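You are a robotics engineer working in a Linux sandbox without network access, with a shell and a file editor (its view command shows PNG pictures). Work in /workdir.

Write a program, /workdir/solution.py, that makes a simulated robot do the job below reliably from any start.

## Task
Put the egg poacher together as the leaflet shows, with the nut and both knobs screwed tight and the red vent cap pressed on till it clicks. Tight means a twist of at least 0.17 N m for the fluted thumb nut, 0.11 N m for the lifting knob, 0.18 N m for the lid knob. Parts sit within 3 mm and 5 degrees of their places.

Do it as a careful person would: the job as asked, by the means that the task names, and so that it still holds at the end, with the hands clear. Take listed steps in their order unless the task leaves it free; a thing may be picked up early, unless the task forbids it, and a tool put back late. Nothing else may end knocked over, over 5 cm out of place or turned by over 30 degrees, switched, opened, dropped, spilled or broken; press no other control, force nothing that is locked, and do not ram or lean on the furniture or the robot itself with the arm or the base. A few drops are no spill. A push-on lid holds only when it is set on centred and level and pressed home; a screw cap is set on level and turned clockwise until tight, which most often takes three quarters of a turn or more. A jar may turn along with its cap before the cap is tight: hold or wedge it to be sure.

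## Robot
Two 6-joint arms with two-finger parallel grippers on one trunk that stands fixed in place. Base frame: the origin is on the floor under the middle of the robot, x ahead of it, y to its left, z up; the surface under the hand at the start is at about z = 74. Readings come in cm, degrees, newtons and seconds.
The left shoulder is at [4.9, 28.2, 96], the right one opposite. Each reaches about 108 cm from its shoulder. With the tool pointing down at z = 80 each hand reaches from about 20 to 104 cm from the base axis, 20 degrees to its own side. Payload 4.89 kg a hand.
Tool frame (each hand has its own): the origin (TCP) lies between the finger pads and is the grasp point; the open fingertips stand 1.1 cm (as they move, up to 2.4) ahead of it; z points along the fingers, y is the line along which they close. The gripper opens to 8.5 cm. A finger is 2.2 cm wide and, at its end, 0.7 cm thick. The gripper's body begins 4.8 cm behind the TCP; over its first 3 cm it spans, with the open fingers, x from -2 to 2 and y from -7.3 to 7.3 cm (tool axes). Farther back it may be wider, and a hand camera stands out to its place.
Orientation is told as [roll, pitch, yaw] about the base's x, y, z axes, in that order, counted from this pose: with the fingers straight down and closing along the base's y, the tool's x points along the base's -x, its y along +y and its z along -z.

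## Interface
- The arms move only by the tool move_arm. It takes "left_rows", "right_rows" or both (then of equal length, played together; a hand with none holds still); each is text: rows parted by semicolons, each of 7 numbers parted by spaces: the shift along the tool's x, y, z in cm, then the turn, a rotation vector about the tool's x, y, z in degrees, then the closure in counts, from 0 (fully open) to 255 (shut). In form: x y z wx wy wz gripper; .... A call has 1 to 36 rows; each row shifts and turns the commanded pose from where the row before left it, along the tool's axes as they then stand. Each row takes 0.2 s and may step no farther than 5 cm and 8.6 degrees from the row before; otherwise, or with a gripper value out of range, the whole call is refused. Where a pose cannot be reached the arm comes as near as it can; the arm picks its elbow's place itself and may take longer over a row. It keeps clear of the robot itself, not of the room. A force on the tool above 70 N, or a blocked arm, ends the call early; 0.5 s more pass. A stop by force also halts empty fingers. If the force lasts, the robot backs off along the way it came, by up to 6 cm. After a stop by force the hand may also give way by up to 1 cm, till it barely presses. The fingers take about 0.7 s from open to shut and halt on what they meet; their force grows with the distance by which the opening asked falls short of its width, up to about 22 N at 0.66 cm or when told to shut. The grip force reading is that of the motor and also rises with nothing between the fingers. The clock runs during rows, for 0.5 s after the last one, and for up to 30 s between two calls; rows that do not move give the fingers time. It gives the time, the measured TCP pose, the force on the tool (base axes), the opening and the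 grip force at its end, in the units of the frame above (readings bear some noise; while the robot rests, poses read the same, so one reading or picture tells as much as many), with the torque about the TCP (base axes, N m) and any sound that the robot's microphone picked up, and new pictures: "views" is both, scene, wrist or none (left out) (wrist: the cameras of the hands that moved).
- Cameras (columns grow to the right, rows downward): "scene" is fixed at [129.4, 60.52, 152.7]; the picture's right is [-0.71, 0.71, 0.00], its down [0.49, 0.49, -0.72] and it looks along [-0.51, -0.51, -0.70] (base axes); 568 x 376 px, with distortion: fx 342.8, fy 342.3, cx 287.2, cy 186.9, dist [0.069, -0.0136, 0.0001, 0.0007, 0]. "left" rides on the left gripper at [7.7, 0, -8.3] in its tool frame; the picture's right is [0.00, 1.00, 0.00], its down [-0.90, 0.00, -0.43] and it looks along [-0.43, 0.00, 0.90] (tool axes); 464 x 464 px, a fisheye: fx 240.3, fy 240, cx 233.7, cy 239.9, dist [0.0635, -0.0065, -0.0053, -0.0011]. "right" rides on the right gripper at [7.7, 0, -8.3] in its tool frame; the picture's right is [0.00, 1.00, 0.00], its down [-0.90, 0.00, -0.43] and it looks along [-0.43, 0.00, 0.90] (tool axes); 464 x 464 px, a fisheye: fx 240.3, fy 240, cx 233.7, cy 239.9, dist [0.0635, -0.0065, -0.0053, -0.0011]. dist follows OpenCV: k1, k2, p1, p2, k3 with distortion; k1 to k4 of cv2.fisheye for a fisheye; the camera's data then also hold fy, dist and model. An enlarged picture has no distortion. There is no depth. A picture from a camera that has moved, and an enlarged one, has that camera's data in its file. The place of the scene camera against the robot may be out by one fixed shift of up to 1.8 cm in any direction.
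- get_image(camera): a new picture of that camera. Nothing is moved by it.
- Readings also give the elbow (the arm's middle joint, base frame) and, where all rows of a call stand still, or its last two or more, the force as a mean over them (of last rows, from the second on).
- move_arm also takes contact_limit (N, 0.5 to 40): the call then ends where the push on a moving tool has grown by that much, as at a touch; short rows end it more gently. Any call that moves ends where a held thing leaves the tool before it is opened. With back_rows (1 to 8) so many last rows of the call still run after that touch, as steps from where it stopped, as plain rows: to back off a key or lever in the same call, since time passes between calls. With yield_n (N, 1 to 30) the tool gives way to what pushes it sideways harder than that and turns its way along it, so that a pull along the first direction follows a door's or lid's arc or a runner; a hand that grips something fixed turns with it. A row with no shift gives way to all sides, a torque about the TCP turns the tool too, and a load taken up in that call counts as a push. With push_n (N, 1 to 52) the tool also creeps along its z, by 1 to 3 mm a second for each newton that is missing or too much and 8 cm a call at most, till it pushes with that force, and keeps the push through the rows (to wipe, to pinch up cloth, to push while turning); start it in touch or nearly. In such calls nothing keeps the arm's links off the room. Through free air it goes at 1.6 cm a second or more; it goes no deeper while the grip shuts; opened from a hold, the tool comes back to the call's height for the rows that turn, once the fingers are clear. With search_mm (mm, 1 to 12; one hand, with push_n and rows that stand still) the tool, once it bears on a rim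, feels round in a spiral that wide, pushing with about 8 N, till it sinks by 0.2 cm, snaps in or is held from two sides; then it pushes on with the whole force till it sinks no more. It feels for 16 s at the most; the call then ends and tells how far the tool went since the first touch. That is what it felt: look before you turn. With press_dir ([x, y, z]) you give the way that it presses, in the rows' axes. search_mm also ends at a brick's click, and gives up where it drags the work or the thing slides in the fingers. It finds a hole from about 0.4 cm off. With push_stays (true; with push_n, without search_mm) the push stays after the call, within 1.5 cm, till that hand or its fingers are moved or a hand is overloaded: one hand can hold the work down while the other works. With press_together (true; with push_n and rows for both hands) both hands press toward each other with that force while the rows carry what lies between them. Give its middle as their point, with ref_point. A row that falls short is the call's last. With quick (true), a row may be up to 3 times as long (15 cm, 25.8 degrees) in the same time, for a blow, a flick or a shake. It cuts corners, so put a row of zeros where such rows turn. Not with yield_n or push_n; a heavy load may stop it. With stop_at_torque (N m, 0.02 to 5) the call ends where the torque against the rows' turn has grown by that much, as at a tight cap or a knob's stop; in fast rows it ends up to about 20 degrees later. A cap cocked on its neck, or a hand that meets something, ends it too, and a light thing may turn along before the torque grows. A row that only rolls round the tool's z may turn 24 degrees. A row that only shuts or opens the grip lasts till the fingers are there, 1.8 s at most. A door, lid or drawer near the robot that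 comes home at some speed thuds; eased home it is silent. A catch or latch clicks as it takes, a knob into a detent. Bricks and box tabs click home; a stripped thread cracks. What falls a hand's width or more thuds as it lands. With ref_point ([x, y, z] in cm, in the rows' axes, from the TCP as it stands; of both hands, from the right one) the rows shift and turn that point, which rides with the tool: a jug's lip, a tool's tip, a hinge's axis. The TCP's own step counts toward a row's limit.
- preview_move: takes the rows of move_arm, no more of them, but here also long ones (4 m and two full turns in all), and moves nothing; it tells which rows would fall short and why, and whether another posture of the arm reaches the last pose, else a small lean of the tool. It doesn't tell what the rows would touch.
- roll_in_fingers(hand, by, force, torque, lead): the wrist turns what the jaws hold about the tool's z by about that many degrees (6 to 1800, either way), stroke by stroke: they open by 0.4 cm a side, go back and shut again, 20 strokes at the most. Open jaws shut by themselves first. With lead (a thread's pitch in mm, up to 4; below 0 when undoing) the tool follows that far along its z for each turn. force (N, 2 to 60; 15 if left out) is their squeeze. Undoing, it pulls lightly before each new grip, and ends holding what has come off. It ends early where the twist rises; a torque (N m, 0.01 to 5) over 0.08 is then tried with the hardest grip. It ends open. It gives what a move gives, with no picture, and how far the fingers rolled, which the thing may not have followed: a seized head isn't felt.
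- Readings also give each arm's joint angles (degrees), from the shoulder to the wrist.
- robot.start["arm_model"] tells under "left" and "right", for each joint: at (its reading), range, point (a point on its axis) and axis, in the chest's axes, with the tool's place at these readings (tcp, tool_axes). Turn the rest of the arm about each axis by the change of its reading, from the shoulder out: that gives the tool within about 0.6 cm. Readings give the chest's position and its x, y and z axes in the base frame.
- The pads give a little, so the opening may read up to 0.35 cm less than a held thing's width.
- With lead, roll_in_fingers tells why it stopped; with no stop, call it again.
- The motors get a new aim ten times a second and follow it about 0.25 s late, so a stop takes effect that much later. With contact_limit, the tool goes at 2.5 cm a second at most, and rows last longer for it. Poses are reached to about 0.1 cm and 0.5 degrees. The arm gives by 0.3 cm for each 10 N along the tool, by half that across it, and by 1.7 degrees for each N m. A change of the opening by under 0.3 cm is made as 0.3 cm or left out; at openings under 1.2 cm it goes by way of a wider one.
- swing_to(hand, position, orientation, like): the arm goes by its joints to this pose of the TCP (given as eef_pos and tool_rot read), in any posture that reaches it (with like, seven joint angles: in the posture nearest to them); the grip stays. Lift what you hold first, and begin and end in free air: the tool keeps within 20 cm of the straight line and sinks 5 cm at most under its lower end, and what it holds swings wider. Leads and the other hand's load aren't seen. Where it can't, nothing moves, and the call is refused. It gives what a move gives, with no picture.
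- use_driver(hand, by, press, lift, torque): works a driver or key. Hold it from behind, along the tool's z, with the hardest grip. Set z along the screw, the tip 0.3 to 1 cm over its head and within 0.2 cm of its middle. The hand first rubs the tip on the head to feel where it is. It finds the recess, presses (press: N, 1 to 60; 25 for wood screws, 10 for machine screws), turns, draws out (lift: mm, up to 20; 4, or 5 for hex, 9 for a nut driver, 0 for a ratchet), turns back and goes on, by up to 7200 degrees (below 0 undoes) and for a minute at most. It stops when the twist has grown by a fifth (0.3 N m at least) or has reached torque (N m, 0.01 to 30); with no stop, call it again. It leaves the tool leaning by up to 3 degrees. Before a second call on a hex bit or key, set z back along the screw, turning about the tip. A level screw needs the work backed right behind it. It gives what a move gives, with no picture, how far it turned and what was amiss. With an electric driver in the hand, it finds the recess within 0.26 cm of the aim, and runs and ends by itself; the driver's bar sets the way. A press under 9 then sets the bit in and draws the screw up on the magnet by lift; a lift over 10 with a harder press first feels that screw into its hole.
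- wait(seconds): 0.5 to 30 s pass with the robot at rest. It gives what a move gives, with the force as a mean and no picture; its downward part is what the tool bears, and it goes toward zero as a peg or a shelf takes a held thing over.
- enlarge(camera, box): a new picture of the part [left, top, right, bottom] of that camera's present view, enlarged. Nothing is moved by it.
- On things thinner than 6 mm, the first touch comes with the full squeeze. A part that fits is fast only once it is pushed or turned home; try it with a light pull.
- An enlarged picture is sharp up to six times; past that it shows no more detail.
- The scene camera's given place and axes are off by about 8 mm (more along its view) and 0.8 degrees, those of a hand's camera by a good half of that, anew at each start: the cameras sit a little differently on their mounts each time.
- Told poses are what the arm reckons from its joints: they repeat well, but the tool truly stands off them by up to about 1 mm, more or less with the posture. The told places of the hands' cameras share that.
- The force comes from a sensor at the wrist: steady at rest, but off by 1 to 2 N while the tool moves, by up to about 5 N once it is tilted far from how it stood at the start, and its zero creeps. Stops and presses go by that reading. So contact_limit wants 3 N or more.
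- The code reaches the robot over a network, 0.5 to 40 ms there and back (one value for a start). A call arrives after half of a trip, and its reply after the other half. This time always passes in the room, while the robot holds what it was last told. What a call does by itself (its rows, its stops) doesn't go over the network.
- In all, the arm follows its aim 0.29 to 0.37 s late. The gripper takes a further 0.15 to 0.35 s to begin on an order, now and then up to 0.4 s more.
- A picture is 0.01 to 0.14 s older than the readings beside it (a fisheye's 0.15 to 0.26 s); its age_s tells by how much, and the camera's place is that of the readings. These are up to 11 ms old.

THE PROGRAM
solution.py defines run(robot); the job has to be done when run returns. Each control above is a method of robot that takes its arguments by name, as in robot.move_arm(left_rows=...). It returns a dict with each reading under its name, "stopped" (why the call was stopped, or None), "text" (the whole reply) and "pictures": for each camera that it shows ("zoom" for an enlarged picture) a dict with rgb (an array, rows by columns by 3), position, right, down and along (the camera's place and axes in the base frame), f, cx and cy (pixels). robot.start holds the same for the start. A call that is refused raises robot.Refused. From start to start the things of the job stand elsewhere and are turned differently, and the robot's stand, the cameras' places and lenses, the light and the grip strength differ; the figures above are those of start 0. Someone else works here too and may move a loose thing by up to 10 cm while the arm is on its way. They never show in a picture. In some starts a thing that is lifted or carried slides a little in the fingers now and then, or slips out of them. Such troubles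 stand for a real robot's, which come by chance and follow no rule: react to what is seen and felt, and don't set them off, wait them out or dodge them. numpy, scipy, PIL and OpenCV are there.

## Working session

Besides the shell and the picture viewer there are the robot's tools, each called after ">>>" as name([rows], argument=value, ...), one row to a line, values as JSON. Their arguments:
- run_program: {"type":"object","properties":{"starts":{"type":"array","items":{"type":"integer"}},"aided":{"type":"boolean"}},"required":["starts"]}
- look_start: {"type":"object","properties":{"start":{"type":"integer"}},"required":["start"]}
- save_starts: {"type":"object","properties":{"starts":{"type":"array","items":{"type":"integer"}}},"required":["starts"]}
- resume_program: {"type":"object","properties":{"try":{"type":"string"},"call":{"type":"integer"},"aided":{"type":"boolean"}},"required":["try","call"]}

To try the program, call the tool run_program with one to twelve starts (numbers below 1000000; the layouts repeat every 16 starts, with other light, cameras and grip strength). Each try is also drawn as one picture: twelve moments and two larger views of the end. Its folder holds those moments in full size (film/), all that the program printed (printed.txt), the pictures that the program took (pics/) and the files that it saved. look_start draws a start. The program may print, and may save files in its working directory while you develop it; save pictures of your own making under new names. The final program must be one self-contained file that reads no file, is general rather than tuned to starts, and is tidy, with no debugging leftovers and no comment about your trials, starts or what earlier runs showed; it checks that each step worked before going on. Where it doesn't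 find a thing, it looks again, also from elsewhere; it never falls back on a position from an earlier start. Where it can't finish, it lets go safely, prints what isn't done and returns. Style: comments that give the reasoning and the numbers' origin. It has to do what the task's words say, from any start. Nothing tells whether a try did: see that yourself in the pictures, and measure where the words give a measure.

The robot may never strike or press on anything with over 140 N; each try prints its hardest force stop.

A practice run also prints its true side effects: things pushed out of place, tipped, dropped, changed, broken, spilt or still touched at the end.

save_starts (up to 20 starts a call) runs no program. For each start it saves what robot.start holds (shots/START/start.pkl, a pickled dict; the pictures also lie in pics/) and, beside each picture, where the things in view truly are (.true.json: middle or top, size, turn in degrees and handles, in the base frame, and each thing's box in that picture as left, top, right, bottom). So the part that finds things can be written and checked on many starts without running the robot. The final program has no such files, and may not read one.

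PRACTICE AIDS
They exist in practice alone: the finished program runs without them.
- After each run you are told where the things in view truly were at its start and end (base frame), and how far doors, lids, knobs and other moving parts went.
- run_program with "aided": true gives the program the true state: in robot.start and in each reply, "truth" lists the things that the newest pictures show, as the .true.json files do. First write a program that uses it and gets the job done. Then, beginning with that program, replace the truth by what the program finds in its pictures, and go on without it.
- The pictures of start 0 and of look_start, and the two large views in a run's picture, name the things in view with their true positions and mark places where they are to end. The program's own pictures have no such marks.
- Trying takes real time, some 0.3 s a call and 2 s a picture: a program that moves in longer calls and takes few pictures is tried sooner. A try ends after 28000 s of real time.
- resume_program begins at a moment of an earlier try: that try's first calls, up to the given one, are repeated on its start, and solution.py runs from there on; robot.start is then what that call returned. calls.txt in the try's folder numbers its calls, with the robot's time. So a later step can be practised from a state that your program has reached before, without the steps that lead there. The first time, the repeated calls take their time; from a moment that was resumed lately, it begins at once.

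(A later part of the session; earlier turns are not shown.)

```bash
cd /workdir; cat src/70_fit.py src/45_hand.py src/40_arm.py
```

```text
# ----------------------------------------------------------------------------
# Handling: taking a part, seeing how it lies in the fingers, setting it down
# ----------------------------------------------------------------------------

BEYOND = 0.6             # cm past its goal that a part is lowered if it meets nothing: twice the error of its hold


def in_fingers(hold):
    """How a held part can stray: it slides along the pads and swings about the
    line through them; across them it can only seem to move."""
    x, y, z = hold[:3, :3].T
    swing = np.r_[np.cross(apply(hold, (0, 0, 1)), y) * math.radians(1), y]
    return np.array([np.r_[0.15 * x, 0, 0, 0], np.r_[0.15 * z, 0, 0, 0], 1.5 * swing,
                     np.r_[0.03 * y, 0, 0, 0], np.r_[0, 0, 0, 0.5 * z]]).T


class Handler(Surveyor):
    def seize(self, part, hand, grip):
        """Grips a part and sees how it lies in the fingers."""
        kind, planned = part.kind, part.pose
        back = planned @ grip.hold @ shift(z=-BACK_OFF)
        sweep = 180 if kind in (CUP, LID, NUT, LIFTING_KNOB) else 10
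        part.misses.append((hand, planned @ grip.hold))      # unless all goes well
        if self.screens(part, (back @ hand.camera)[:3, 3])[1] > 0.6 or not part.loose:
            self.travel(hand, back, grip.opening)
            self.measure(hand, part, sweep=sweep)
        else:                # from there it is hidden, so it is measured first from another side
            self.measure(self.go_to_see(part.middle, 18 + kind.shape.radius, part=part), part, sweep=sweep)
            self.travel(hand, back, grip.opening)
        far, angle = gap(planned, part.pose)
        if angle > 35 or (far > 0.5 or angle > 4) and self.table_costs(hand, part, part.pose, [grip])[0] == np.inf:
            raise Trouble(f"the {kind.name} needs another grip")
        self.grasp(hand, part, grip, part.pose @ grip.hold)
        part.misses = []
        # The fingers have centred the part, and turned it if it has flats.
        views = self.views_of(hand, part, 0.7)
        pose, share = locate(kind, views, part.pose, 0.5, 25 * (kind is PLATE), on_the_level(part.pose))
        if share > LEAST_SHARE:
            part.pose = pose
        hand.part, hand.grip, hand.hold = part, grip, inv(part.pose) @ hand.pose
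        pose, share = fit(kind.shape, views, part.pose, in_fingers(hand.hold))
        hand.taken = hand.hold, inv(part.pose) @ pose, share

    def take(self, part, move):
        hand = move.hand
        self.seize(part, hand, move.grip)
        if move.draw is not None:
            hand.line(move.draw @ raised(hand.aim, 0.2), 0.4, contact_limit=2 * TOUCH)
        hand.line(hand.aim @ shift(z=-BACK_OFF), 0.8)
        self.check_hold(hand)

    def grasp(self, hand, part, grip, tool):
        """Comes in along the fingers and shuts them; backs out if they meet anything or nothing."""
        hand.settle(tool @ shift(z=1 - BACK_OFF))
        if not hand.line(tool, 0.5, contact_limit=TOUCH + 2)["stopped"] and gap(hand.pose, tool)[0] < 0.5:
            if gap(hand.pose, tool)[0] > 0.15:
                hand.settle(tool)
            hand.move_fingers(0)
            # The pads give by up to 0.35 cm, and a cup gripped across its rim gives too.
            if 0.92 * grip.width - 0.35 < hand.opening < grip.width + 0.35:
                return
            hand.move_fingers(grip.opening)
        hand.line(tool @ shift(z=-BACK_OFF), 0.8)
        part.lost = part.loose
        if part.loose:
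            self.look_around(tool[:3, 3])
        raise Trouble(f"the {part.kind.name} was not gripped")

    def see_hold(self, hand):
        """Sees how the held part lies now; gives by how much it has slid since it was taken (cm).
        The same fit was made then, so the fit's own error cancels."""
        self.check_hold(hand)
        shape, (hold, bias, first_share) = hand.part.kind.shape, hand.taken
        expected, views = hand.pose @ inv(hold), self.views_of(hand, hand.part, 1.0)
        pose, share = fit(shape, views, expected, in_fingers(hold))
        if share < 0.85 * first_share:
            grain = max(0.1, shape.radius / 45)
            steps = math.degrees(1.3 * grain / shape.radius) * np.arange(-9, 10)
            turned = [hand.pose @ turn(y=swing, z=spin) @ inv(hold)
                      for swing in steps[abs(steps) < 15] for spin in steps[abs(steps) < 5]]
            found = ranked(shape, views, turned, 1.0, grain, 80, hand.pose[:3, [0, 2]].T)[0]
            searched = fit(shape, views, found, in_fingers(hold))
            pose, share = searched if searched[1] > share + 0.05 else (pose, share)
        if share < 0.55 * first_share:
            return np.inf
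        hand.hold = bias @ inv(pose) @ hand.pose
        return np.linalg.norm(apply(hand.held_pose, shape.corners) - apply(expected, shape.corners), axis=1).max()

    def lower(self, hand, goal, height):
        """Lowers the held part from height above goal till it touches; gives the height that is left."""
        above, hand.tare = raised(goal @ hand.hold, height), None
        if not hand.line(above, 0.5, contact_limit=TOUCH + 2)["stopped"]:
            hand.settle(above)
            self.check_hold(hand)
            hand.tare = hand.force
            depth = height + BEYOND
            hand.line(raised(hand.aim, -depth), max(0.1, depth / (ROWS_A_CALL - 1)), contact_limit=TOUCH)
        self.check_hold(hand)
        return hand.held_pose[2, 3] - goal[2, 3]

    def let_go(self, hand, back):
        """Opens without pressing, and draws the hand away to the pose back."""
        hand.part.pose = hand.held_pose
        if hand.push > 3:
            hand.line(raised(hand.aim, -GIVE[2] * (1 - hand.push)))
        hand.move_fingers(hand.grip.opening)
        hand.part = hand.tare = None
        hand.line(back, 0.8, still=1)

    def touch_down(self, hand, pose):
        """Brings the held part down on the table at pose, by touch. Gives whether it lies as planned."""
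        kind, back = hand.part.kind, pose @ hand.hold @ shift(z=-BACK_OFF)
        self.travel(hand, back)
        seen = self.see_hold(hand) < np.inf
        left = self.lower(hand, pose, 1.5)
        # If its hold is not known, an early touch may also be its own hanging edge.
        if left > (1.0 if seen else 1.0 + 0.25 * kind.shape.radius):
            self.blocked.append(apply(pose, kind.shape.corners))
            hand.line(back, 0.5)
            raise Trouble("something lies on the spot")
        return seen and abs(left) < 0.4

    def put_down(self, hand, pose, doubted=False):
        """Sets the held part on the table; a doubted or tilted one is then looked at from all sides."""
        part = hand.part
        part.lost = not self.touch_down(hand, pose) or doubted or tilt_of(pose) > 1
        self.let_go(hand, hand.pose @ shift(z=-BACK_OFF))
        part.pose, part.fallen = level(*part.pose[:2, 3], self.table, yaw_of(part.pose)), False
        if not part.lost and self.screens(part, (hand.pose @ hand.camera)[:3, 3])[1] > 0.6:
            self.measure(hand, part, sweep=10)

    def park(self, hand, doubted=True):
        """Sets what the hand holds on a free spot near by."""
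        hand.part.pose = hand.held_pose
        move = self.stand(hand.part, [Move(0, hand, hand.grip._replace(hold=hand.hold), None)])
        self.put_down(hand, move.goal, doubted)

    def stand_up(self, part):
        part.lost = True         # if no grip is found, it is looked at anew
        move = self.stand(part, self.takes(part))
        part.lost = False
        self.take(part, move)
        self.put_down(move.hand, move.goal, True)

    def empty(self, hand):
        self.check_hold(hand)
        if hand.part and hand.part.base:      # it may be on its thread
            self.let_go(hand, raised(hand.pose, BACK_OFF))
        elif hand.part:
            self.park(hand)

    def put_right(self):
        """Empties the hands, looks for what was missed, and stands up what has fallen."""
        for hand in self.hands:
            self.empty(hand)
        if any(part.lost and not part.loose for part in self.parts):
            self.find_pan_again()
        for _ in range(6):
            for part in self.parts:
                if part.lost:
                    self.find_again(part)
            fallen = [part for part in self.parts if part.fallen]
            if not fallen:
                return
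            self.stand_up(fallen[0])
        raise Trouble(f"the {fallen[0].kind.name} can't be stood up")


# ----------------------------------------------------------------------------
# Driving one hand
# ----------------------------------------------------------------------------

ROWS_A_CALL = 36
SHUT = 255
TOUCH = 4.0              # N; the force reading is off by up to 2 N in motion
SHARPEST_BOX = 78        # px; an enlarged picture is sharp up to six times
LEAST_FIELD = 8.0        # cm; a closer view shows more detail than the shapes have
GIVE = np.array([0.015, 0.015, 0.03])    # cm per N across and along an upright tool, as stated


class Trouble(Exception):
    """A step did not work; it may be tried again."""


# A blank or blocked picture leaves a fit nothing to work on, which numpy and OpenCV tell by their own errors.
SETBACKS = (Trouble, ValueError, IndexError, cv2.error)


def straight(start, goal, step, step_angle=6.0):
    """Evenly spaced poses on the straight line from start (left out) to goal."""
    six = six_of(inv(start) @ goal)
    count = math.ceil(max(np.linalg.norm(six[:3]) / step, np.linalg.norm(six[3:]) / step_angle, 1))
    return [start @ nudge(six * k / count) for k in range(1, count + 1)]


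def paced(poses, pace):
    """Picks one pose a row from a finely drawn way: at most pace cm and twice
    as many degrees apart, and slow at ends and bends, where the arm's lag
    would cut the corner."""
    fine = np.array(poses[:1].tolist() + [p for a, b in zip(poses, poses[1:]) for p in straight(a, b, 0.25, 0.5)])
    steps = np.array([six_of(inv(a) @ b) for a, b in zip(fine, fine[1:])])
    length = np.maximum(np.linalg.norm(steps[:, :3], axis=1), np.linalg.norm(steps[:, 3:], axis=1) / 2) + 1e-9
    at = np.r_[0, np.cumsum(length)]
    heading = np.diff(fine[:, :3, 3], axis=0) / length[:, None]
    bends = np.r_[0, at[1:-1][np.linalg.norm(np.diff(heading, axis=0), axis=1) > 0.4], at[-1]]
    picked, k = [], 0
    while k < len(fine) - 1:
        stride = min(pace, 0.7 + 0.45 * abs(bends - at[k]).min())
        k = max(k + 1, np.searchsorted(at, at[k] + stride, "right") - 1)
        picked.append(fine[k])
    return picked


class Hand:
    """An arm with its gripper and camera, and their latest readings."""

    def __init__(self, robot, name):
        self.robot, self.name = robot, name
        chest = shift(*robot.start["chest position"])
        chest[:3, :3] = np.transpose(robot.start["chest axes"])
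        self.arm = Arm(robot.start["arm_model"][name], chest)
        self.read(robot.start)
        self.aim = self.pose         # the commanded pose, from which rows count
        self.first_view = View(robot.start["pictures"][name])
        self.camera = inv(self.pose) @ self.first_view.told
        self.mount = np.eye(4)       # the camera's error, once it is measured
        self.closure = 0
        self.part = self.grip = None
        self.hold = None             # the tool's pose in the held part's frame, as last seen
        self.taken = None            # that pose as it was taken, what a free fit then got wrong, and its share
        self.tare = None             # the free force reading, while the hand works in touch
        self.heard = ""

    def read(self, reply):
        def get(key):
            return np.array(reply[f"{self.name}_{key}"], float)

        self.pose = shift(*get("eef_pos"))
        self.pose[:3, :3] = Rotation.from_euler("xyz", get("tool_rot"), degrees=True).as_matrix() @ TOOL_DOWN[:3, :3]
        self.opening = float(get("opening"))
        self.force, self.torque = get("contact_force"), get("wrist_torque")

    def call(self, control, **arguments):
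        try:
            reply = getattr(self.robot, control)(**arguments)
        except self.robot.Refused as refusal:
            self.aim = self.pose
            raise Trouble(f"a move was refused: {refusal}")
        # After a slip the fingers need a moment to shut and show it.
        self.read(self.robot.wait(seconds=1) if "left the tool" in reply["text"] else reply)
        self.heard += reply["text"]
        if "leant on" in reply["text"]:
            self.arm.spare += 0.7
            reply["stopped"] = reply["stopped"] or "the arm touched something"
        bent = np.zeros(3) if self.tare is None else GIVE * (self.force - self.tare)
        # The arm lands within about 0.05 cm and 0.3 degrees of its aim, by chance;
        # chasing that would double it. A larger difference is no chance.
        off = six_of(inv(self.aim) @ shift(*-bent) @ self.pose)
        lost = bool(reply["stopped"]) or control != "move_arm"
        shares = [1.0 if lost or np.linalg.norm(v) > most else 0.25 for v, most in ((off[:3], 0.11), (off[3:], 0.5))]
        self.aim = self.aim @ nudge(off * np.repeat(shares, 3))
        return reply

    @property
    def posture(self):
        return self.arm.solve(self.pose)[0]

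    @property
    def push(self):
        """How hard the hand presses down."""
        return 0.0 if self.tare is None else self.force[2] - self.tare[2]

    @property
    def held_pose(self):
        return self.pose @ inv(self.hold)

    def play(self, poses, still=0, closures=None, **options):
        """One row for each pose, then some that stand still. Gives the last reply."""
        poses = list(poses) or [self.aim]
        poses += poses[-1:] * still
        closures = closures or [self.closure] * len(poses)
        for first in range(0, len(poses), ROWS_A_CALL):
            rows = []
            for pose, closure in zip(poses[first:first + ROWS_A_CALL], closures[first:]):
                rows.append(" ".join(f"{v:.4f}" for v in six_of(inv(self.aim) @ pose)) + f" {closure}")
                self.aim = pose
            reply = self.call("move_arm", **{f"{self.name}_rows": ";".join(rows)}, **options)
            if reply["stopped"]:
                break
        return reply

    def line(self, goal, step=1.0, **options):
        return self.play(straight(self.aim, goal, step, min(6.0, 4 * step)), **options)

    def settle(self, goal, step=0.6):
        """Goes straight to a pose near by, as exactly as the arm can."""
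        for _ in range(3):
            if self.line(goal, step, still=1)["stopped"]:
                raise Trouble("the hand met something")
            far, angle = gap(self.pose, goal)
            if far < 0.11 and angle < 0.5:
                return

    def set_closure(self, opening):
        self.closure = int(np.clip(round(SHUT * (1 - opening / FULL_OPENING)), 0, SHUT))

    def move_fingers(self, opening):
        """They begin up to 0.75 s late and need 0.7 s for their whole way."""
        self.set_closure(opening)
        return self.play([self.aim], still=4)

    def blinds(self):
        return [(solid, self.pose) for solid in hand_solids(round(self.opening, 1))]

    def picture(self):
        return View(self.robot.get_image(camera=self.name)["pictures"][self.name], self.mount, self.blinds())

    def close_up(self, points, margin=0.5):
        """An enlarged picture of these points, with margin cm around them."""
        view = copy.copy(self.first_view)
        view.pose = self.pose @ self.camera @ self.mount
        size = view.rgb.shape[0]
        uv = np.clip(view.pixels(points), 0, size)
        low, high = uv.min(0), uv.max(0)
        pixel = view.pixel_size(points.mean(0))
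        side = int(np.clip(max(*(high - low + 2 * margin / pixel), LEAST_FIELD / pixel), SHARPEST_BOX, 0.8 * size))
        left, top = (int(v) for v in np.clip((low + high - side) / 2, 0, size - side))
        reply = self.robot.enlarge(camera=self.name, box=[left, top, left + side, top + side])
        return View(reply["pictures"]["zoom"], self.mount, self.blinds())


# ----------------------------------------------------------------------------
# An arm's reach and bulk
# ----------------------------------------------------------------------------

UP = np.array([0.0, 0.0, 1.0])
PAD_BALLS = 24


@lru_cache(maxsize=64)
def hand_balls(opening):
    """Balls (x, y, z, radius) that fill the gripper, by its stated sizes. The
    pads come first, and the last four are its body and camera."""
    tip, y = tip_ahead(opening), opening / 2
    pads = [(x, s * (y + 0.35), tip - z, 0.36)
            for s in (1, -1) for x in (-0.78, -0.26, 0.26, 0.78) for z in (0.34, 0.9, 1.5)]
    finger = [(x, y + 0.75, tip - z, 0.65) for x in (-0.45, 0.45) for z in (1.6, 2.4, 3.2)]
    finger += [(x, y + 1.5, tip - 4.8, 1.4) for x in (-0.6, 0.6)] + [(0, y / 2 + 3.4, -4.9, 1.9), (0, 4.6, -7.2, 2.2)]
    body = [(0, 0, -8.7, 3.9), (0, 0, -12, 4.3), (8.2, 0, -9.5, 2.3), (5.5, 0, -11, 1.5)]
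    return np.array(pads + [(x, s * y, z, r) for s in (1, -1) for x, y, z, r in finger] + body)


@lru_cache(maxsize=64)
def hand_solids(opening):
    """What the gripper hides of its own camera's view."""
    tip, y = tip_ahead(opening), opening / 2
    pad = block(-1.1, 1.1, y, y + 0.7, tip - 3.75, tip)
    back = np.vstack([block(-0.9, 0.9, y + 0.6, y + 1.4, tip - 1.0, tip - 0.8),
                      block(-1.3, 1.3, y, y + 1.7, tip - 4.8, tip - 3.8)])
    link = np.vstack([block(-1.9, 1.9, y + 0.1, y + 3.1, tip - 4.0, tip - 3.9), block(-2, 2, 0.6, 6.8, -8, -7)])
    body = block(-3.4, 3.4, -4, 4, -12, -4.8)
    return [Solid(s * [1, side, 1]) for s in (pad, back, link) for side in (1, -1)] + [Solid(body)]


class Arm:
    """The elbow-up posture of an arm, solved in closed form. A posture is six
    angles (radians): heading, upper arm from upright, elbow, wrist pitch from
    level, wrist swing, and the tool's roll from the arm's heading."""

    def __init__(self, model, chest):
        points, axes = np.array(model["point"]), np.array(model["axis"])
        self.shoulder = apply(chest, points[0])
        side = (points - points[0]) @ axes[1]
        flat = points - np.outer(side, axes[1])
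        self.inward = np.sign(side[1])
        self.offset = side[5]
        self.upper, self.fore = np.linalg.norm(flat[3] - flat[1]), np.linalg.norm(flat[4] - flat[3])
        self.wrist = abs((points[6] - points[5]) @ axes[5])
        self.spare = 0.0             # cm; grows if the arm touches something after all
        self.length = abs((np.array(model["tcp"]) - points[5]) @ axes[6])

    def solve(self, poses):
        """Postures for these poses, and which of them are within reach."""
        tool_x, tool_z = poses[..., :3, 0], poses[..., :3, 2]
        w = poses[..., :3, 3] - self.length * tool_z - self.shoulder
        out = np.maximum(np.hypot(w[..., 0], w[..., 1]), 20)
        heading = np.arctan2(w[..., 1], w[..., 0]) - np.arcsin(self.offset / out)
        ahead, left = self.plane(heading)
        pitch = np.arctan2(-(tool_z * ahead).sum(-1), -tool_z[..., 2])
        swing = np.arcsin(np.clip((tool_z * left).sum(-1), -1, 1))
        link = np.cos(pitch)[..., None] * ahead - np.sin(pitch)[..., None] * UP
        roll = np.arctan2(-(tool_x * np.cross(link, tool_z)).sum(-1), -(tool_x * link).sum(-1))
        r, z = ((w - self.wrist * link) * ahead).sum(-1), (w - self.wrist * link)[..., 2]
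        cosine = (r * r + z * z - self.upper ** 2 - self.fore ** 2) / (2 * self.upper * self.fore)
        elbow = np.arccos(np.clip(cosine, -1, 1))
        lift = np.arctan2(r, z) - np.arctan2(self.fore * np.sin(elbow), self.upper + self.fore * np.cos(elbow))
        # Well inside the joints' ranges: elbow 2 to 164, roll up to 175 degrees.
        ok = (elbow > math.radians(11)) & (elbow < math.radians(155)) & (abs(roll) < math.radians(166))
        return np.stack([heading, lift, elbow, pitch, swing, roll], -1), ok

    @staticmethod
    def plane(heading):
        c, s = np.cos(heading), np.sin(heading)
        return np.stack([c, s, 0 * c], -1), np.stack([-s, c, 0 * c], -1)

    def links(self, q):
        heading, lift, elbow, pitch, swing, roll = (q[..., k, None] for k in range(6))
        ahead, left = self.plane(heading[..., 0])
        bend = self.shoulder + self.upper * (np.sin(lift) * ahead + np.cos(lift) * UP)
        wrist = bend + self.fore * (np.sin(lift + elbow) * ahead + np.cos(lift + elbow) * UP)
        link = np.cos(pitch) * ahead - np.sin(pitch) * UP
        tool_z = np.sin(swing) * left - np.cos(swing) * np.cross(link, left)
        tool_x = -np.cos(roll) * link - np.sin(roll) * np.cross(link, tool_z)
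        return left, bend, wrist, wrist + self.offset * left + self.wrist * link, tool_x, tool_z

    def poses(self, q):
        *_, head, tool_x, tool_z = self.links(q)
        T = np.zeros(q.shape[:-1] + (4, 4))
        T[..., :3, :] = np.stack([tool_x, np.cross(tool_z, tool_x), tool_z, head + self.length * tool_z], -1)
        T[..., 3, 3] = 1
        return T

    def balls(self, q):
        """Balls that fill the links of this UR5e arm. The housing at the elbow is
        its bulkiest piece, and the one that comes nearest to the leaflet."""
        left, bend, wrist, head, _, tool_z = self.links(q)
        side = self.inward * left
        housing = bend + (self.shoulder - bend) * 3 / self.upper
        cap = wrist + 13.4 * side - (head - wrist - self.offset * left) * 1.7 / self.wrist      # of the next joint
        # Each run of balls: its two ends, the radii there, and how many.
        runs = [(self.shoulder + 13.9 * side, bend + 13.9 * side, 5.3, 5.3, 18),
                (housing + 10 * side, housing + 17 * side, 8.55, 8.55, 4),
                (bend, bend + 8 * side, 6.9, 6.9, 3),
                (bend + side, wrist + side, 6.3, 4.8, 12),
                (wrist - 1.5 * side, wrist + 13.4 * side, 5, 5, 5),
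                (cap, head, 5, 5, 5),
                (head - 2 * tool_z, head + 9 * tool_z, 4.8, 4.5, 4)]
        points = [a + (b - a) * t for a, b, *_, n in runs for t in np.linspace(0, 1, n)]
        return np.stack(points, -2), np.concatenate([np.linspace(*run[2:]) for run in runs]) + self.spare
```

```bash
cd /workdir; cat src/50_plan.py; ls dev; cat dev/hook.py dev/st.py dev/tr.py dev/x2.py
```

```text
# ----------------------------------------------------------------------------
# Planning: which hand takes a part with which grip, and by which way it goes
# ----------------------------------------------------------------------------

LEAST_ROOM = 0.12        # a grip may come this near to other things
TIP_ROOM = 0.08          # its fingertips this near to the table
WAY_ROOM = 1.5           # and an arm on its way this near
CRUISE = 7.5             # the hand crosses the table above any part that may have been moved there
BACK_OFF = 5.0           # the hand looks, and comes in, from this far behind a grip

SWEEP_GAP = 1.0          # the handle comes down this far from a part that it is to push

# goal is the pose in which the move leaves the part; draw is a shift along the table before it is lifted.
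Move = namedtuple("Move", "cost hand grip goal draw", defaults=[None])
# A part is wanted in one of poses, held by one of grips; it comes there straight
# from the matching one of entries. With spins the wrist then has to screw it.
Goal = namedtuple("Goal", "poses entries grips spins costs", defaults=[False, 0.0])


def place_balls(poses, balls):
    return np.einsum("mij,kj->mki", poses[:, :3, :3], balls[:, :3]) + poses[:, None, :3, 3]


def tips_height(tools, widths):
    """The height of the lowest corner of the fingertips, shut on these widths."""
    tips = np.array([(1.1, width / 2 + 0.7, tip_ahead(width)) for width in widths])
    return tools[:, 2, 3] + tools[:, 2, 2] * tips[:, 2] - (abs(tools[:, 2, :2]) * tips[:, :2]).sum(1)


def tiltings(kind, grip, tilt):
    """The turns from upright that give a held part this tilt. A pinched part is turned about the line
    between the pads. The handle, held by its faces, can only be rolled half way off its side, before
    a finger meets the table; but from 58 degrees of tilt it falls flat by itself."""
    closing = grip.hold[:3, 1]
    if abs(closing[2]) < 0.3:
        return [turn(*(t * closing)) for t in {tilt, -tilt}]
    askew = math.degrees(math.atan(closing[1] / closing[2]))
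    return [turn(x=t + askew) for t in (tilt, -tilt) if kind is HANDLE and tilt >= 45]


class Planner:
    """Knows the table's height, the parts and the hands."""

    def __init__(self, hands, table):
        self.hands, self.table = hands, table
        self.parts = []
        self.bare = None             # a polygon that is known to be table top
        self.blocked = []            # outlines on it where something unknown was felt
        self.random = np.random.default_rng(0)

    def the(self, kind):
        return next(part for part in self.parts if part.kind is kind)

    def supposing(self, parts):
        """A planner for a table with these parts on it."""
        other = copy.copy(self)
        other.parts = parts
        return other

    def room(self, points, radii, skip=()):
        """For each row of balls, the least room to the parts."""
        least = np.full(len(points), 9.0)
        radii = np.broadcast_to(radii, points.shape[:2])
        for part in self.parts:
            if part not in skip:
                far = np.linalg.norm(points - part.middle, axis=2) - radii
                rows, cols = np.nonzero(far < 1.5 * part.kind.shape.radius + 3)
                np.minimum.at(least, rows, part.distance(points[rows, cols]) - radii[rows, cols])
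        return least

    def arm_room(self, hand, q, opening, skip=(), load=None):
        """The least room of arm, gripper and load (balls in the tool's frame)."""
        poses, gripper = hand.arm.poses(q), hand_balls(round(opening, 1))
        links, radii = hand.arm.balls(q)
        balls = gripper if load is None else np.vstack([gripper, load])
        points, radii = np.concatenate([links, place_balls(poses, balls)], 1), np.r_[radii, balls[:, 3]]
        least = self.room(points, radii, skip)
        # Grips bring the pads close to the table on purpose; the rest keeps off it.
        height = points[..., 2] - radii - self.table
        height[:, links.shape[1]:links.shape[1] + PAD_BALLS + 20] += 1.0
        return np.minimum(least, height.min(1))

    def pose_costs(self, hand, poses, opening, skip=(), load=None):
        """Low where the hand has room and reach to spare; infinite where it can't be."""
        q, ok = hand.arm.solve(poses)
        costs = np.full(len(poses), np.inf)
        if ok.any():
            room = self.arm_room(hand, q[ok], opening, skip, load)
            elbow, roll = np.degrees(q[ok, 2]), abs(np.degrees(q[ok, 5]))
            strain = np.maximum(25 - elbow, 0) / 15 + np.maximum(roll - 140, 0) / 25 + roll / 400
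            costs[ok] = np.where(room < LEAST_ROOM, np.inf, 2 * np.maximum(1.2 - room, 0) ** 2 + strain)
        return costs

    def column_costs(self, hand, part, grips, tools, backs):
        """The cost of gripping or releasing at tools, coming from backs."""
        costs = np.zeros(len(grips))
        for opening in {g.opening for g in grips}:
            rows = np.array([g.opening == opening for g in grips])
            for share in (0.0, 1.0, 0.5):
                rows &= np.isfinite(costs)
                poses = tools[rows] + share * (backs[rows] - tools[rows])
                costs[rows] = np.maximum(costs[rows], self.pose_costs(hand, poses, opening, [part]))
        return costs

    def table_costs(self, hand, part, poses, grips):
        """The cost of each grip on the part as it lies at poses."""
        holds = np.array([g.hold for g in grips])
        poses = np.broadcast_to(poses, holds.shape)
        tools = poses @ holds
        backs = tools @ shift(z=-BACK_OFF)
        costs = self.column_costs(hand, part, grips, tools, backs)
        # The corners of the shut fingertips must clear the table,
        costs[tips_height(tools, [g.width for g in grips]) < self.table + TIP_ROOM] = np.inf
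        # the camera and the gripper's body the part itself,
        rows, bulk = np.isfinite(costs), hand_balls(FULL_OPENING)[-4:]
        own = distance_to(part.kind.body, np.eye(4), place_balls(holds[rows], bulk)) - bulk[:, 3]
        costs[rows] += np.where(own.min(1, initial=9) < 0.3, np.inf, 0)
        # and the part, as it is lifted, the things around it, unless it lies against them already.
        for share in (0.0, 0.3, 0.65, 1.0):
            rows = np.isfinite(costs)
            lifted = poses[rows] + share * (backs[rows] - tools[rows])
            room = self.room(place_balls(lifted, part.kind.balls), part.kind.balls[:, 3], [part])
            if not share:
                least = np.full(len(grips), np.nan)
                least[rows] = np.minimum(room - 0.3, 0)
            else:
                costs[rows] += np.where(room < least[rows], np.inf, 0.3 * np.maximum(0.8 - room, 0))
        # After a miss, a grip of another kind is tried.
        for missed_by, tool in part.misses:
            alike = (abs(tools - tool)[:, :3] < [0.4, 0.4, 0.4, 1.5]).all((1, 2))
            costs += 1.5 * (missed_by is hand) * alike
        return costs + [g.cost for g in grips]

    def goal_costs(self, hand, part, grip, goal):
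        """The cost of putting the part into each of the goal's poses."""
        tools = goal.poses @ grip.hold
        costs = goal.costs + self.column_costs(hand, part, [grip] * len(tools), tools, goal.entries @ grip.hold)
        if goal.spins:       # the wrist will turn clockwise from here, by strokes
            for angle in (40, 80, 120):
                rows = np.isfinite(costs)
                costs[rows] += 0.2 * self.pose_costs(hand, tools[rows] @ turn(z=angle), grip.opening, [part])
        return costs

    def direct(self, part, pose, goal, hands=None):
        """The best way to take the part from pose straight to its place, or None."""
        best, grips = Move(np.inf, None, None, None), goal.grips
        for hand in hands or self.hands:
            costs = self.table_costs(hand, part, pose, grips)
            for k in np.argsort(costs):
                if costs[k] + np.min(goal.costs) >= best.cost:
                    break
                after = self.goal_costs(hand, part, grips[k], goal)
                if costs[k] + after.min() < best.cost:
                    best = Move(costs[k] + after.min(), hand, grips[k], goal.poses[after.argmin()])
        return best if best.hand else None

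    def ease(self, part):
        """The cost of the best grip on a part where it lies."""
        return min(self.table_costs(hand, part, part.pose, part.kind.grips).min() for hand in self.hands)

    def free_places(self, part, pose):
        """Spots for the part on known table top; for each the poses in twelve turns, and their room."""
        low, cell = self.bare.min(0) - 12, 0.5

        def cells(points):
            return np.rint((points[..., :2] - low) / cell).astype(np.int32)

        ground = np.zeros(cells(self.bare.max(0) + 12)[::-1], np.uint8)
        cv2.fillConvexPoly(ground, cells(self.bare), 1)
        inside = cv2.distanceTransform(ground, cv2.DIST_L2, 5) * cell
        ground[:] = 1
        taken = [apply(other.pose, other.kind.shape.corners) for other in self.parts if other is not part]
        # The handle will stand out over the table and shut in what lies below it.
        taken.append(apply(self.the(PAN).pose @ HANDLE_SEAT, block(-2, 19, -4, 4, 0, 0)))
        for corners in self.blocked + taken:
            cv2.fillConvexPoly(ground, cv2.convexHull(cells(corners)), 0)
        apart = cv2.distanceTransform(ground, cv2.DIST_L2, 5) * cell
        spots = np.argwhere(inside[::6, ::6] > 2)[:, ::-1] * 6 * cell + low
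        centred = shift(*-part.kind.shape.middle[:2])
        turns = np.array([level(0, 0, 0, yaw_of(pose) + a) @ centred for a in range(0, 360, 30)])
        balls = part.kind.balls
        col, row = np.moveaxis(cells(place_balls(turns, balls)[None, ..., :2] + spots[:, None, None]), -1, 0)
        rooms = np.where(inside[row, col].min(2) > 0, (apart[row, col] - balls[:, 3]).min(2), 0)
        return [(spot, shift(*spot, self.table) @ turns, room) for spot, room in zip(spots, rooms) if room.max() > 1.5]

    def set_downs(self, part, pose, places):
        """For each place in turn, the ways to move the part there from pose, the best first."""
        takes = []
        for hand in self.hands:
            costs = self.table_costs(hand, part, pose, part.kind.grips)
            takes += [(costs[k], hand, part.kind.grips[k]) for k in np.argsort(costs)[:4] if np.isfinite(costs[k])]
        turned = np.minimum(np.arange(12), 12 - np.arange(12)) / 20
        for _, poses, rooms in places if takes else []:
            free, moves = rooms > 1.5, []
            for cost, hand, grip in takes:
                costs = cost + turned[free] + self.table_costs(hand, part, poses[free], [grip] * free.sum())
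                costs += np.maximum(4 - rooms[free], 0) / 3
                moves += [Move(c, hand, grip, p) for c, p in zip(costs, poses[free]) if c < np.inf]
            yield sorted(moves, key=lambda move: move.cost)

    def fitters(self, part, goal):
        """The hands that could put the part in its place at all."""
        grips = sorted(goal.grips, key=lambda g: g.cost)
        return [hand for hand in self.hands if any(self.goal_costs(hand, part, g, goal).min() < np.inf for g in grips)]

    def detour(self, part, pose, goal, depth=2):
        """The first move of a way that sets the part down and takes it anew:
        from far off it is fetched with leaning fingers, or passed between hands."""
        hands = self.fitters(part, goal)
        here = apply(pose, part.kind.shape.middle)[:2]

        def dislike(place):
            spot, _, rooms = place
            stretch = {hand: math.dist(spot, hand.arm.shoulder[:2]) for hand in self.hands}
            # Upright fingers reach 90 cm from a shoulder; 80 leaves the elbow high.
            return (math.dist(spot, here) + 4 * max(min(stretch[hand] for hand in hands) - 80, 0)
                    + (len(hands) == 1) * max(max(stretch.values()) - 85, 0) + 5 * max(4 - rooms.max(), 0))

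        if not hands:
            return None
        found, halfway = [], []
        for moves in self.set_downs(part, pose, sorted(self.free_places(part, pose), key=dislike)[:60]):
            halfway += moves[:1]
            for move in moves[:5]:
                then = self.direct(part, move.goal, goal, hands)
                if then:
                    found.append(move._replace(cost=move.cost + then.cost))
                    break
            if len(found) >= 5:
                break
        if not found and depth > 1:
            for move in sorted(halfway, key=lambda move: move.cost)[:6]:
                then = self.detour(part, move.goal, goal, depth - 1)
                if then:
                    return move._replace(cost=move.cost + then.cost + 2)
        return min(found, key=lambda move: move.cost, default=None)

    def takes(self, part):
        """The grips that can be had on a fallen part, as moves without a goal; the best come first."""
        grips = list(part.kind.grips) if tilt_of(part.pose) < 45 else EDGEWISE_GRIPS * (part.kind is HANDLE)
        grips += fallen_grips(part.kind, part.pose) if part.kind.girth else []
        moves = [Move(cost, hand, grip, None) for hand in self.hands if grips
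                 for cost, grip in zip(self.table_costs(hand, part, part.pose, grips), grips) if cost < np.inf]
        return sorted(moves or self.draws(part, grips), key=lambda move: move.cost)

    def draws(self, part, grips):
        """The shortest moves that draw a part out from under something, such as the pan's bracket."""
        def within_reach(hand, pose, grips):
            tools = np.array([pose @ grip.hold for grip in grips]).reshape(-1, 4, 4)
            costs = self.column_costs(hand, part, grips, tools, tools @ shift(z=-BACK_OFF))
            return [grip for grip, cost in zip(grips, costs) if cost < np.inf]

        balls, moves = part.kind.balls, []
        first = {hand: within_reach(hand, part.pose, grips) for hand in self.hands}
        for length in (3, 6, 9):
            for heading, hand in itertools.product(range(0, 360, 30), self.hands):
                path = np.array([shift(*far * turn(z=heading)[:3, 0]) for far in np.linspace(0, length, 7)])
                room = self.room(place_balls(path @ part.pose, balls), balls[:, 3], [part])
                free = first[hand] if room.min() > min(room[0] - 0.1, 0.1) else []
                for step in path[2::2]:
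                    free = within_reach(hand, step @ part.pose, free)
                costs = self.table_costs(hand, part, path[-1] @ part.pose, free) if free else []
                moves += [Move(cost, hand, grip, None, path[-1]) for cost, grip in zip(costs, free) if cost < np.inf]
            if moves:
                break
        return moves

    def stand(self, part, takes):
        """The best way to set a part down near by with one of these grips, and as nearly
        upright as the hand can lean. What can't be stood up at once is laid with its
< truncated lines 271-285 >
... 110 and around[move.hand]]
            unlike, found = {}, []
            for move, T in turns:
                tool = T @ move.grip.hold
                if tips_height(tool[None], [move.grip.width])[0] > TIP_ROOM:
                    unlike.setdefault((move.hand, *tool[2, :3].round(2)), (move, T))
            for move, T in list(unlike.values())[:16]:
                poses, costs = map(np.array, zip(*around[move.hand]))
                poses = poses @ T
                outward = (poses[:, :2, 2] * (poses[:, :2, 3] - move.hand.arm.shoulder[:2])).sum(1) / 80
                costs += move.cost + outward + self.table_costs(move.hand, part, poses, [move.grip] * len(poses))
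                found += [move._replace(cost=costs.min(), goal=poses[costs.argmin()])] * bool(costs.min() < np.inf)
            if found:
                return min(found, key=lambda move: move.cost)
        raise Trouble(f"no way was found to move the {part.kind.name}")

    def ease_alone(self, part, pose):
        """How easy a grip would be at pose with the other loose parts out of the way."""
        moved = Part(part.kind, pose)
        return self.supposing([moved] + [other for other in self.parts if not other.loose]).ease(moved)

    def sweeps(self, part):
        """The strokes with the handle that would push a part to where it is easier to grip, as a
        goal: they begin at its poses and end at its entries, and cost what the grip then would."""
        handle, ease = self.the(HANDLE), self.ease_alone(part, part.pose)
        # The handle pushes with a side, 3 cm from either end, or less surely with an end.
        faces = [(turn(z=90 * side) @ shift(-x, 1.3 * side), 0) for side in (1, -1) for x in (2.0, 13.5)]
        faces += [(shift(-16.7), 0.7), (turn(z=180) @ shift(1.1), 0.7)]
        strokes = []
        for heading, length in itertools.product(range(0, 360, 15), (6, 8.5, 11)):
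            way = level(*part.pose[:3, 3], heading)
            path = np.array([shift(*(far * way[:3, 0])) for far in np.linspace(0, length, 7)])
            moved = shift(*(length - SWEEP_GAP) * way[:3, 0]) @ part.pose
            room = self.room(place_balls(path[2:] @ part.pose, part.kind.balls), part.kind.balls[:, 3], [part, handle])
            if room.min() < 0.3 or cv2.pointPolygonTest(self.bare.astype(np.float32), moved[:2, 3], False) < 0:
                continue
            then = self.ease_alone(part, moved)
            for face, cost in faces if then < ease - 0.5 else []:
                poses = path @ way @ shift(-part.kind.shape.radius - SWEEP_GAP) @ face
                if self.room(place_balls(poses, HANDLE.balls), HANDLE.balls[:, 3], [part, handle]).min() > 0.3:
                    strokes.append((poses[0], poses[-1], then + cost))
        if strokes:
            starts, ends, costs = map(np.array, zip(*strokes))
            goal = Goal(starts, ends, [g for g in HANDLE.grips if abs(g.hold[2, 1]) < 0.01], costs=costs)
            if self.direct(handle, handle.pose, goal) or self.detour(handle, handle.pose, goal):
                return goal
        return None

    def lifted_posture(self, hand, pose, height):
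        """The posture that far above pose, drawn in toward the shoulder as need be."""
        inward = np.r_[hand.arm.shoulder[:2] - pose[:2, 3], 0]
        poses = np.array([shift(*(inward * k / np.linalg.norm(inward) + height * UP)) @ pose for k in range(0, 16)])
        q, _ = hand.arm.solve(poses)
        return q[np.argmax(q[:, 2] > math.radians(14))]

    def way(self, hand, start, goal, opening, skip=(), load=None):
        """Poses from start to goal. The arm goes by its joints, which keeps it
        within reach, and as low as the things on the table allow."""
        ends, _ = hand.arm.solve(np.array([start, goal]))
        other = next(other for other in self.hands if other is not hand)
        (theirs, radii), bulk = other.arm.balls(other.posture), hand_balls(FULL_OPENING)[-4:]
        theirs = np.vstack([theirs, apply(other.pose, bulk[:, :3]), other.pose[:3, 3]])
        radii = np.r_[radii, bulk[:, 3], 7]      # the last ball holds the open fingers

        def room(q):
            least = self.arm_room(hand, q, opening, skip, load)
            ours, our_radii = hand.arm.balls(q)
            ours = np.concatenate([ours, hand.arm.poses(q)[:, None, :3, 3]], 1)
            apart = np.linalg.norm(ours[:, :, None] - theirs, axis=3) - np.r_[our_radii, 10][:, None] - radii
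            return np.minimum(least, apart.min((1, 2)))

        def through(vias):
            knots = np.array([ends[0], *vias, ends[1]])
            poses = hand.arm.poses(knots)
            steps = [math.ceil(max(gap(a, b)[0] / 1.2, np.degrees(abs(qb - qa)).max() / 4, 1))
                     for a, b, qa, qb in zip(poses, poses[1:], knots, knots[1:])]
            return np.vstack([knots[:1]] + [np.linspace(a, b, n + 1)[1:] for a, b, n in zip(knots, knots[1:], steps)])

        def candidates():
            yield []
            for up, down in sorted(itertools.product((0, 3, 7, 12, 18, 26, 34), repeat=2), key=sum)[1:]:
                yield [self.lifted_posture(hand, start, up), self.lifted_posture(hand, goal, down)]
            for _ in range(250):
                vias = [self.lifted_posture(hand, shift(*self.random.normal(0, 7, 2)) @ pose,
                                            self.random.uniform(0, 30)) for pose in (start, goal)]
                for via in vias:
                    via[3:5] *= self.random.random()
                    via[5] = ends[0, 5] + (ends[1, 5] - ends[0, 5]) * self.random.random()
                yield vias

        def height(poses):
            balls = np.vstack([hand_balls(round(opening, 1))] + [load] * (load is not None))
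            return (place_balls(poses, balls)[..., 2] - balls[:, 3]).min(1) - self.table

        at_ends, end_heights = room(ends) - 0.1, height(np.array([start, goal])) - 0.3
        for tried, vias in enumerate(candidates()):
            q = through(vias)
            poses = hand.arm.poses(q)
            # Near a low or cramped end, what is asked for grows from what that end has.
            from_ends = [np.linalg.norm(poses[:, :3, 3] - pose[:3, 3], axis=1) for pose in (start, goal)]
            cruise = np.minimum(CRUISE, np.min([h + 0.4 * d for h, d in zip(end_heights, from_ends)], 0))
            if tried < 100 and (height(poses) < cruise).any():
                continue
            needed = np.min([a + 0.15 * np.maximum(d - 2, 0) for a, d in zip(at_ends, from_ends)], 0)
            needed = np.minimum(needed, WAY_ROOM)
            if (room(q[::4]) >= needed[::4]).all() and (room(q) >= needed).all():
                return poses
        return None


base0.py
c0.py
c1.py
c2.py
c3.py
c4.py
c5.py
c6.py
c7.py
c8.py
d1.py
e1.py
e2.py
e3.py
e4.py
e5.py
e6.py
ed.py
g1.py
g2.py
g3.py
g4.py
g5.py
g6.py
g7.py
g8.py
hook.py
hv.py
ih.py
ins.pkl
lay.py
leaf.py
lf.py
lg.sh
lib.py
ln.py
mont.py
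mounts.pkl
resume.txt
s1.py
s2.py
s3.py
st.py
stats.py
survey
sv.py
t1.py
tp.py
tr.py
truth.py
tw.py
x1.py
x2.py
x3.py
x4.py
x5.py
x6.py
x7.py
x8.py
x9.py
xl.py

# ======================= DEV HOOK =======================
import sys, os, pickle, json, time
class Tap:
    def __init__(s, robot):
        s.r = robot; s.start = robot.start; s.Refused = robot.Refused; s.n = 0; s.log = open('log.txt', 'w', buffering=1); s.t = 0; s.rec = []
    def __getattr__(s, name):
        def f(**k):
            t0 = time.time()
            r = getattr(s.r, name)(**k); s.n += 1; s.t = r.get('t', s.t); s.last = r
            h = k.get('hand') or ('left' if 'left_rows' in k else 'right' if 'right_rows' in k else None)
            o = {a: b for a, b in k.items() if not a.endswith('_rows')}
            n = len(k[h + '_rows'].split(';')) if name == 'move_arm' else ''
            x = ''
            if h: x = f"{h[0]} p{r[h+'_eef_pos']} r{r[h+'_tool_rot']} F{r[h+'_contact_force']} T{r[h+'_wrist_torque']} op{r[h+'_opening']}".replace(', ', ' ')
            extra = ''
            if name not in ('enlarge', 'get_image'):
                extra = ' | '.join(l for l in r['text'].split('\n') if l and not l.startswith(('left joints','right joints','left_', 'right_', 't:', 'chest', 'truth')))[:400]
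            say(f"  #{s.n} t{s.t} {name}{n} {o or ''} {x} {extra}")
            s.rec.append((name, k, {a: ({c: {d: e for d, e in p.items() if d != 'rgb'} for c, p in b.items()} if a == 'pictures' else b) for a, b in r.items()}))
            return r
        return f
def say(*a):
    print(*a, file=TAP.log)
def pp(T): return f"({T[0,3]:.2f} {T[1,3]:.2f} {T[2,3]:.2f} y{yaw_of(T):.1f} t{tilt_of(T):.1f})"
def p6(T): return '[' + ' '.join(f'{v:.2f}' for v in six_of(T)) + ']'
KIND = {'poacher pan':PAN,'pan handle':HANDLE,'three-armed trivet':TRIVET,'cup plate':PLATE,'poaching cup':CUP,'poacher lid':LID,'finger guard':GUARD,'fluted thumb nut':NUT,'lifting knob':LIFTING_KNOB,'lid knob':LID_KNOB,'vent cap':CAP,'leaflet':LEAFLET}
def true_pose(t):
    k=KIND[t['name']];T=level(t['centre'][0],t['centre'][1],t['foot_top_z'][0],t['yaw'])
    if k is PAN: return T@shift(-2.8)
    if k is HANDLE: return T@shift(-7.8)
    if k is TRIVET: return T@shift(0,-1.98)
    if k is LID: return T@turn(z=-90)
    if k is LEAFLET: return T@turn(z=-90)@shift(9.55)
    if k is LIFTING_KNOB: return T@turn(z=30)
    return T
def overlay(view, items, tag):
    im = cv2.convertScaleAbs(np.ascontiguousarray(view.rgb[:, :, ::-1]), alpha=1.3)
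    for (shape, pose), col in zip(items, [(0,255,0),(255,0,255),(255,255,0),(0,255,255)]*4):
        for u in view.outline(shape, pose, 300)[1]: im[int(round(u[1])), int(round(u[0]))] = col
    cv2.putText(im, tag, (3, 14), 0, 0.5, (0, 255, 255), 1)
    cv2.imwrite(f'ov_{TAP.n:03d}_{tag.split()[0]}.jpg', im)
import pickle
ALLK=[*COUNTS,LEAFLET,HANDLED_PAN,UNSEEN,FILLED_PLATE]
class _P(pickle.Pickler):
    def persistent_id(s,o):
        if isinstance(o,Kind): return ('k',ALLK.index(o))
        if type(o).__name__=='Tap': return ('r',0)
        if isinstance(o,type) and globals().get(o.__name__) is o and o.__module__==Kind.__module__: return ('c',o.__name__)
def dump(o,f): _P(open(f,'wb')).dump(o)
def undump(f,robot=None):
    class U(pickle.Unpickler):
        def persistent_load(s,p): return ALLK[p[1]] if p[0]=='k' else robot if p[0]=='r' else globals()[p[1]]
    return U(open(f,'rb')).load()
# tracing of the real program (dev only)
def wrapm(cls,name,before=None,after=None):
    f=getattr(cls,name)
    def g(self,*a,**k):
        if before: say(before(self,*a,**k))
        t0=time.time()
        try: r=f(self,*a,**k)
        except Trouble as e:
            if not getattr(e,'said',0): say('TROUBLE in',name,':',e);e.said=1
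            raise
        if after: say(after(self,r,*a,**k),f'({time.time()-t0:.0f}s)')
        return r
    setattr(cls,name,g)
_locate=locate
def locate(kind,views,pose,span,sweep=0.0,sigma=UPRIGHT):
    p,sh=_locate(kind,views,pose,span,sweep,sigma)
    who=sys._getframe(1).f_code.co_name
    if who=='measure': who=sys._getframe(2).f_code.co_name
    if who not in('identify','survey'):
        say('see',who,kind.name,pp(p),'moved',p6(inv(pose)@p),f'share {sh:.2f}')
        for i,v in enumerate(views): overlay(v,[(kind.shape,p)],f'{who}{i} {kind.name} {sh:.2f}')
    return p,sh
wrapm(Fitter,'survey',after=lambda W,r:f'SURVEY table {W.table:.2f} '+'; '.join(p.kind.name+pp(p.pose) for p in W.parts)+' mounts '+' '.join(p6(h.mount) for h in W.hands))
wrapm(Fitter,'scan',after=lambda W,r,*a:'scan '+' '.join(f'{f.part.kind.name}{pp(f.part.pose)}{f.merit:.2f}' for f in r))
wrapm(Fitter,'take',lambda W,p,m:f'TAKE {p.kind.name} {pp(p.pose)} {m.hand.name} lean {180-tilt_of(p.pose@m.grip.hold):.0f} cost {m.grip.cost:.1f} width {m.grip.width} fits {m.grip.fits} draw {None if m.draw is None else m.draw[:2,3].round(1)}',lambda W,r,p,m:'hold vs grip '+p6(inv(m.grip.hold)@m.hand.hold)+' bias '+p6(m.hand.taken[1])+f' share {m.hand.taken[2]:.2f}')
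wrapm(Fitter,'inspect',after=lambda W,r,p:f'INSPECT {p.kind.name} {p6(inv(p.base.pose@p.seat)@p.pose)} -> {r}');wrapm(Fitter,'adjust',lambda W,h,s:'ADJUST');wrapm(Fitter,'find_pan_again',lambda W:'FIND PAN')
wrapm(Fitter,'see_hold',after=lambda W,r,h:f'slid {r:.2f} hold vs grip '+p6(inv(h.grip.hold)@h.hold))
wrapm(Fitter,'put_down',lambda W,h,p,*a:f'PUT {h.part.kind.name} {pp(p)} {h.name} lean {180-tilt_of(p@h.hold):.0f}')
wrapm(Fitter,'lower',after=lambda W,r,h,*a:f'LOWERED {h.part.kind.name} left {r:.2f} push {h.push if h.tare is not None else 0:.1f}')
wrapm(Fitter,'screw',lambda W,h,*a:'SCREW')
wrapm(Fitter,'tighten',lambda W,h,t,z,p:f"TIGHTEN zero {z}",lambda W,r,*a:f'TIGHT {r}')
wrapm(Fitter,'find_again',lambda W,p:f'FIND {p.kind.name}',lambda W,r,p:f'FOUND {pp(p.pose)}')
wrapm(Fitter,'fetch');wrapm(Fitter,'insert');wrapm(Fitter,'press_cap',lambda *a:'PRESS',lambda W,r,c:f'PRESSED {c.fast}');wrapm(Fitter,'finish');wrapm(Fitter,'put_right')
wrapm(Fitter,'clues',after=lambda W,r,*a:'CLUES '+' '.join(f'{x.middle.round(1)}{x.span}:{x.score:.2f}' for x in r))
wrapm(Fitter,'hint',after=lambda W,r,*a:f'hint {pp(r.pose)} {r.merit:.2f}')
wrapm(Fitter,'examine',lambda W,p,h:'EXAMINE '+pp(h.pose),lambda W,r,p,*a:f'EXAMINED {r} {pp(p.pose)} fallen {p.fallen}')
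wrapm(Fitter,'sweeps',lambda W,p:f'SWEEPS {p.kind.name} {pp(p.pose)}',lambda W,r,p:f'strokes {r and len(r.poses)}')
wrapm(Fitter,'stand',after=lambda W,r,p,t:f'STAND {len(t)} takes, cost {r.cost:.1f} {pp(r.goal)}')
wrapm(Fitter,'find_stud',after=lambda W,r,h,t,s:f'STUD {(r-s)[:2,3].round(2)}');wrapm(Fitter,'unscrew',lambda *a:'UNSCREW');wrapm(Fitter,'install');wrapm(Fitter,'clear_hands',lambda W:'CLEAR')
_ev=evidence
def evidence(shape,views,pose):
    r=_ev(shape,views,pose);say(f'    ev {pp(pose)} {r[0]:.0f} {r[1]:.2f}');return r
_do=Fitter.install
def do_step(W,step):
    say('STEP',sum(p.base is not None for p in W.parts),step.kind.name,'call',TAP.n,'t',TAP.t)
    return _do(W,step)
Fitter.install=do_step
_pr=Fitter.put_right
def put_right(W):
    if sys._getframe(1).f_code.co_name=='assemble' or any(p.lost for p in W.parts): dump(W,f'state_{TAP.n}.pkl')
    return _pr(W)
Fitter.put_right=put_right
_run=run
def run(robot):
    global TAP
    TAP=robot=Tap(robot)
    if 'arm_model' not in robot.start or robot.start['t']>0:
        f=open('/workdir/dev/resume.txt').read().split()[0];TAP.n=int(f.split('_')[-1][:-4])
        W=undump('/workdir/runs/'+f,robot)
        try: W.assemble();print('assembled')
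        except Trouble as e: print('Stopped',e)
        W.clear_hands()
    else: _run(robot)
wrapm(Fitter,'wring',lambda *a:'WRING')
import traceback
_ft=Fitter.finish
def _guard(name):
    f=getattr(Fitter,name)
    def g(W,*a,**k):
        try: return f(W,*a,**k)
        except Trouble: raise
        except Exception:
            say('FAULT',traceback.format_exc());print('FAULT',traceback.format_exc());raise
    setattr(Fitter,name,g)
for n in ('finish','install','put_right','survey'): _guard(n)

STEPS[2:]=[]
```

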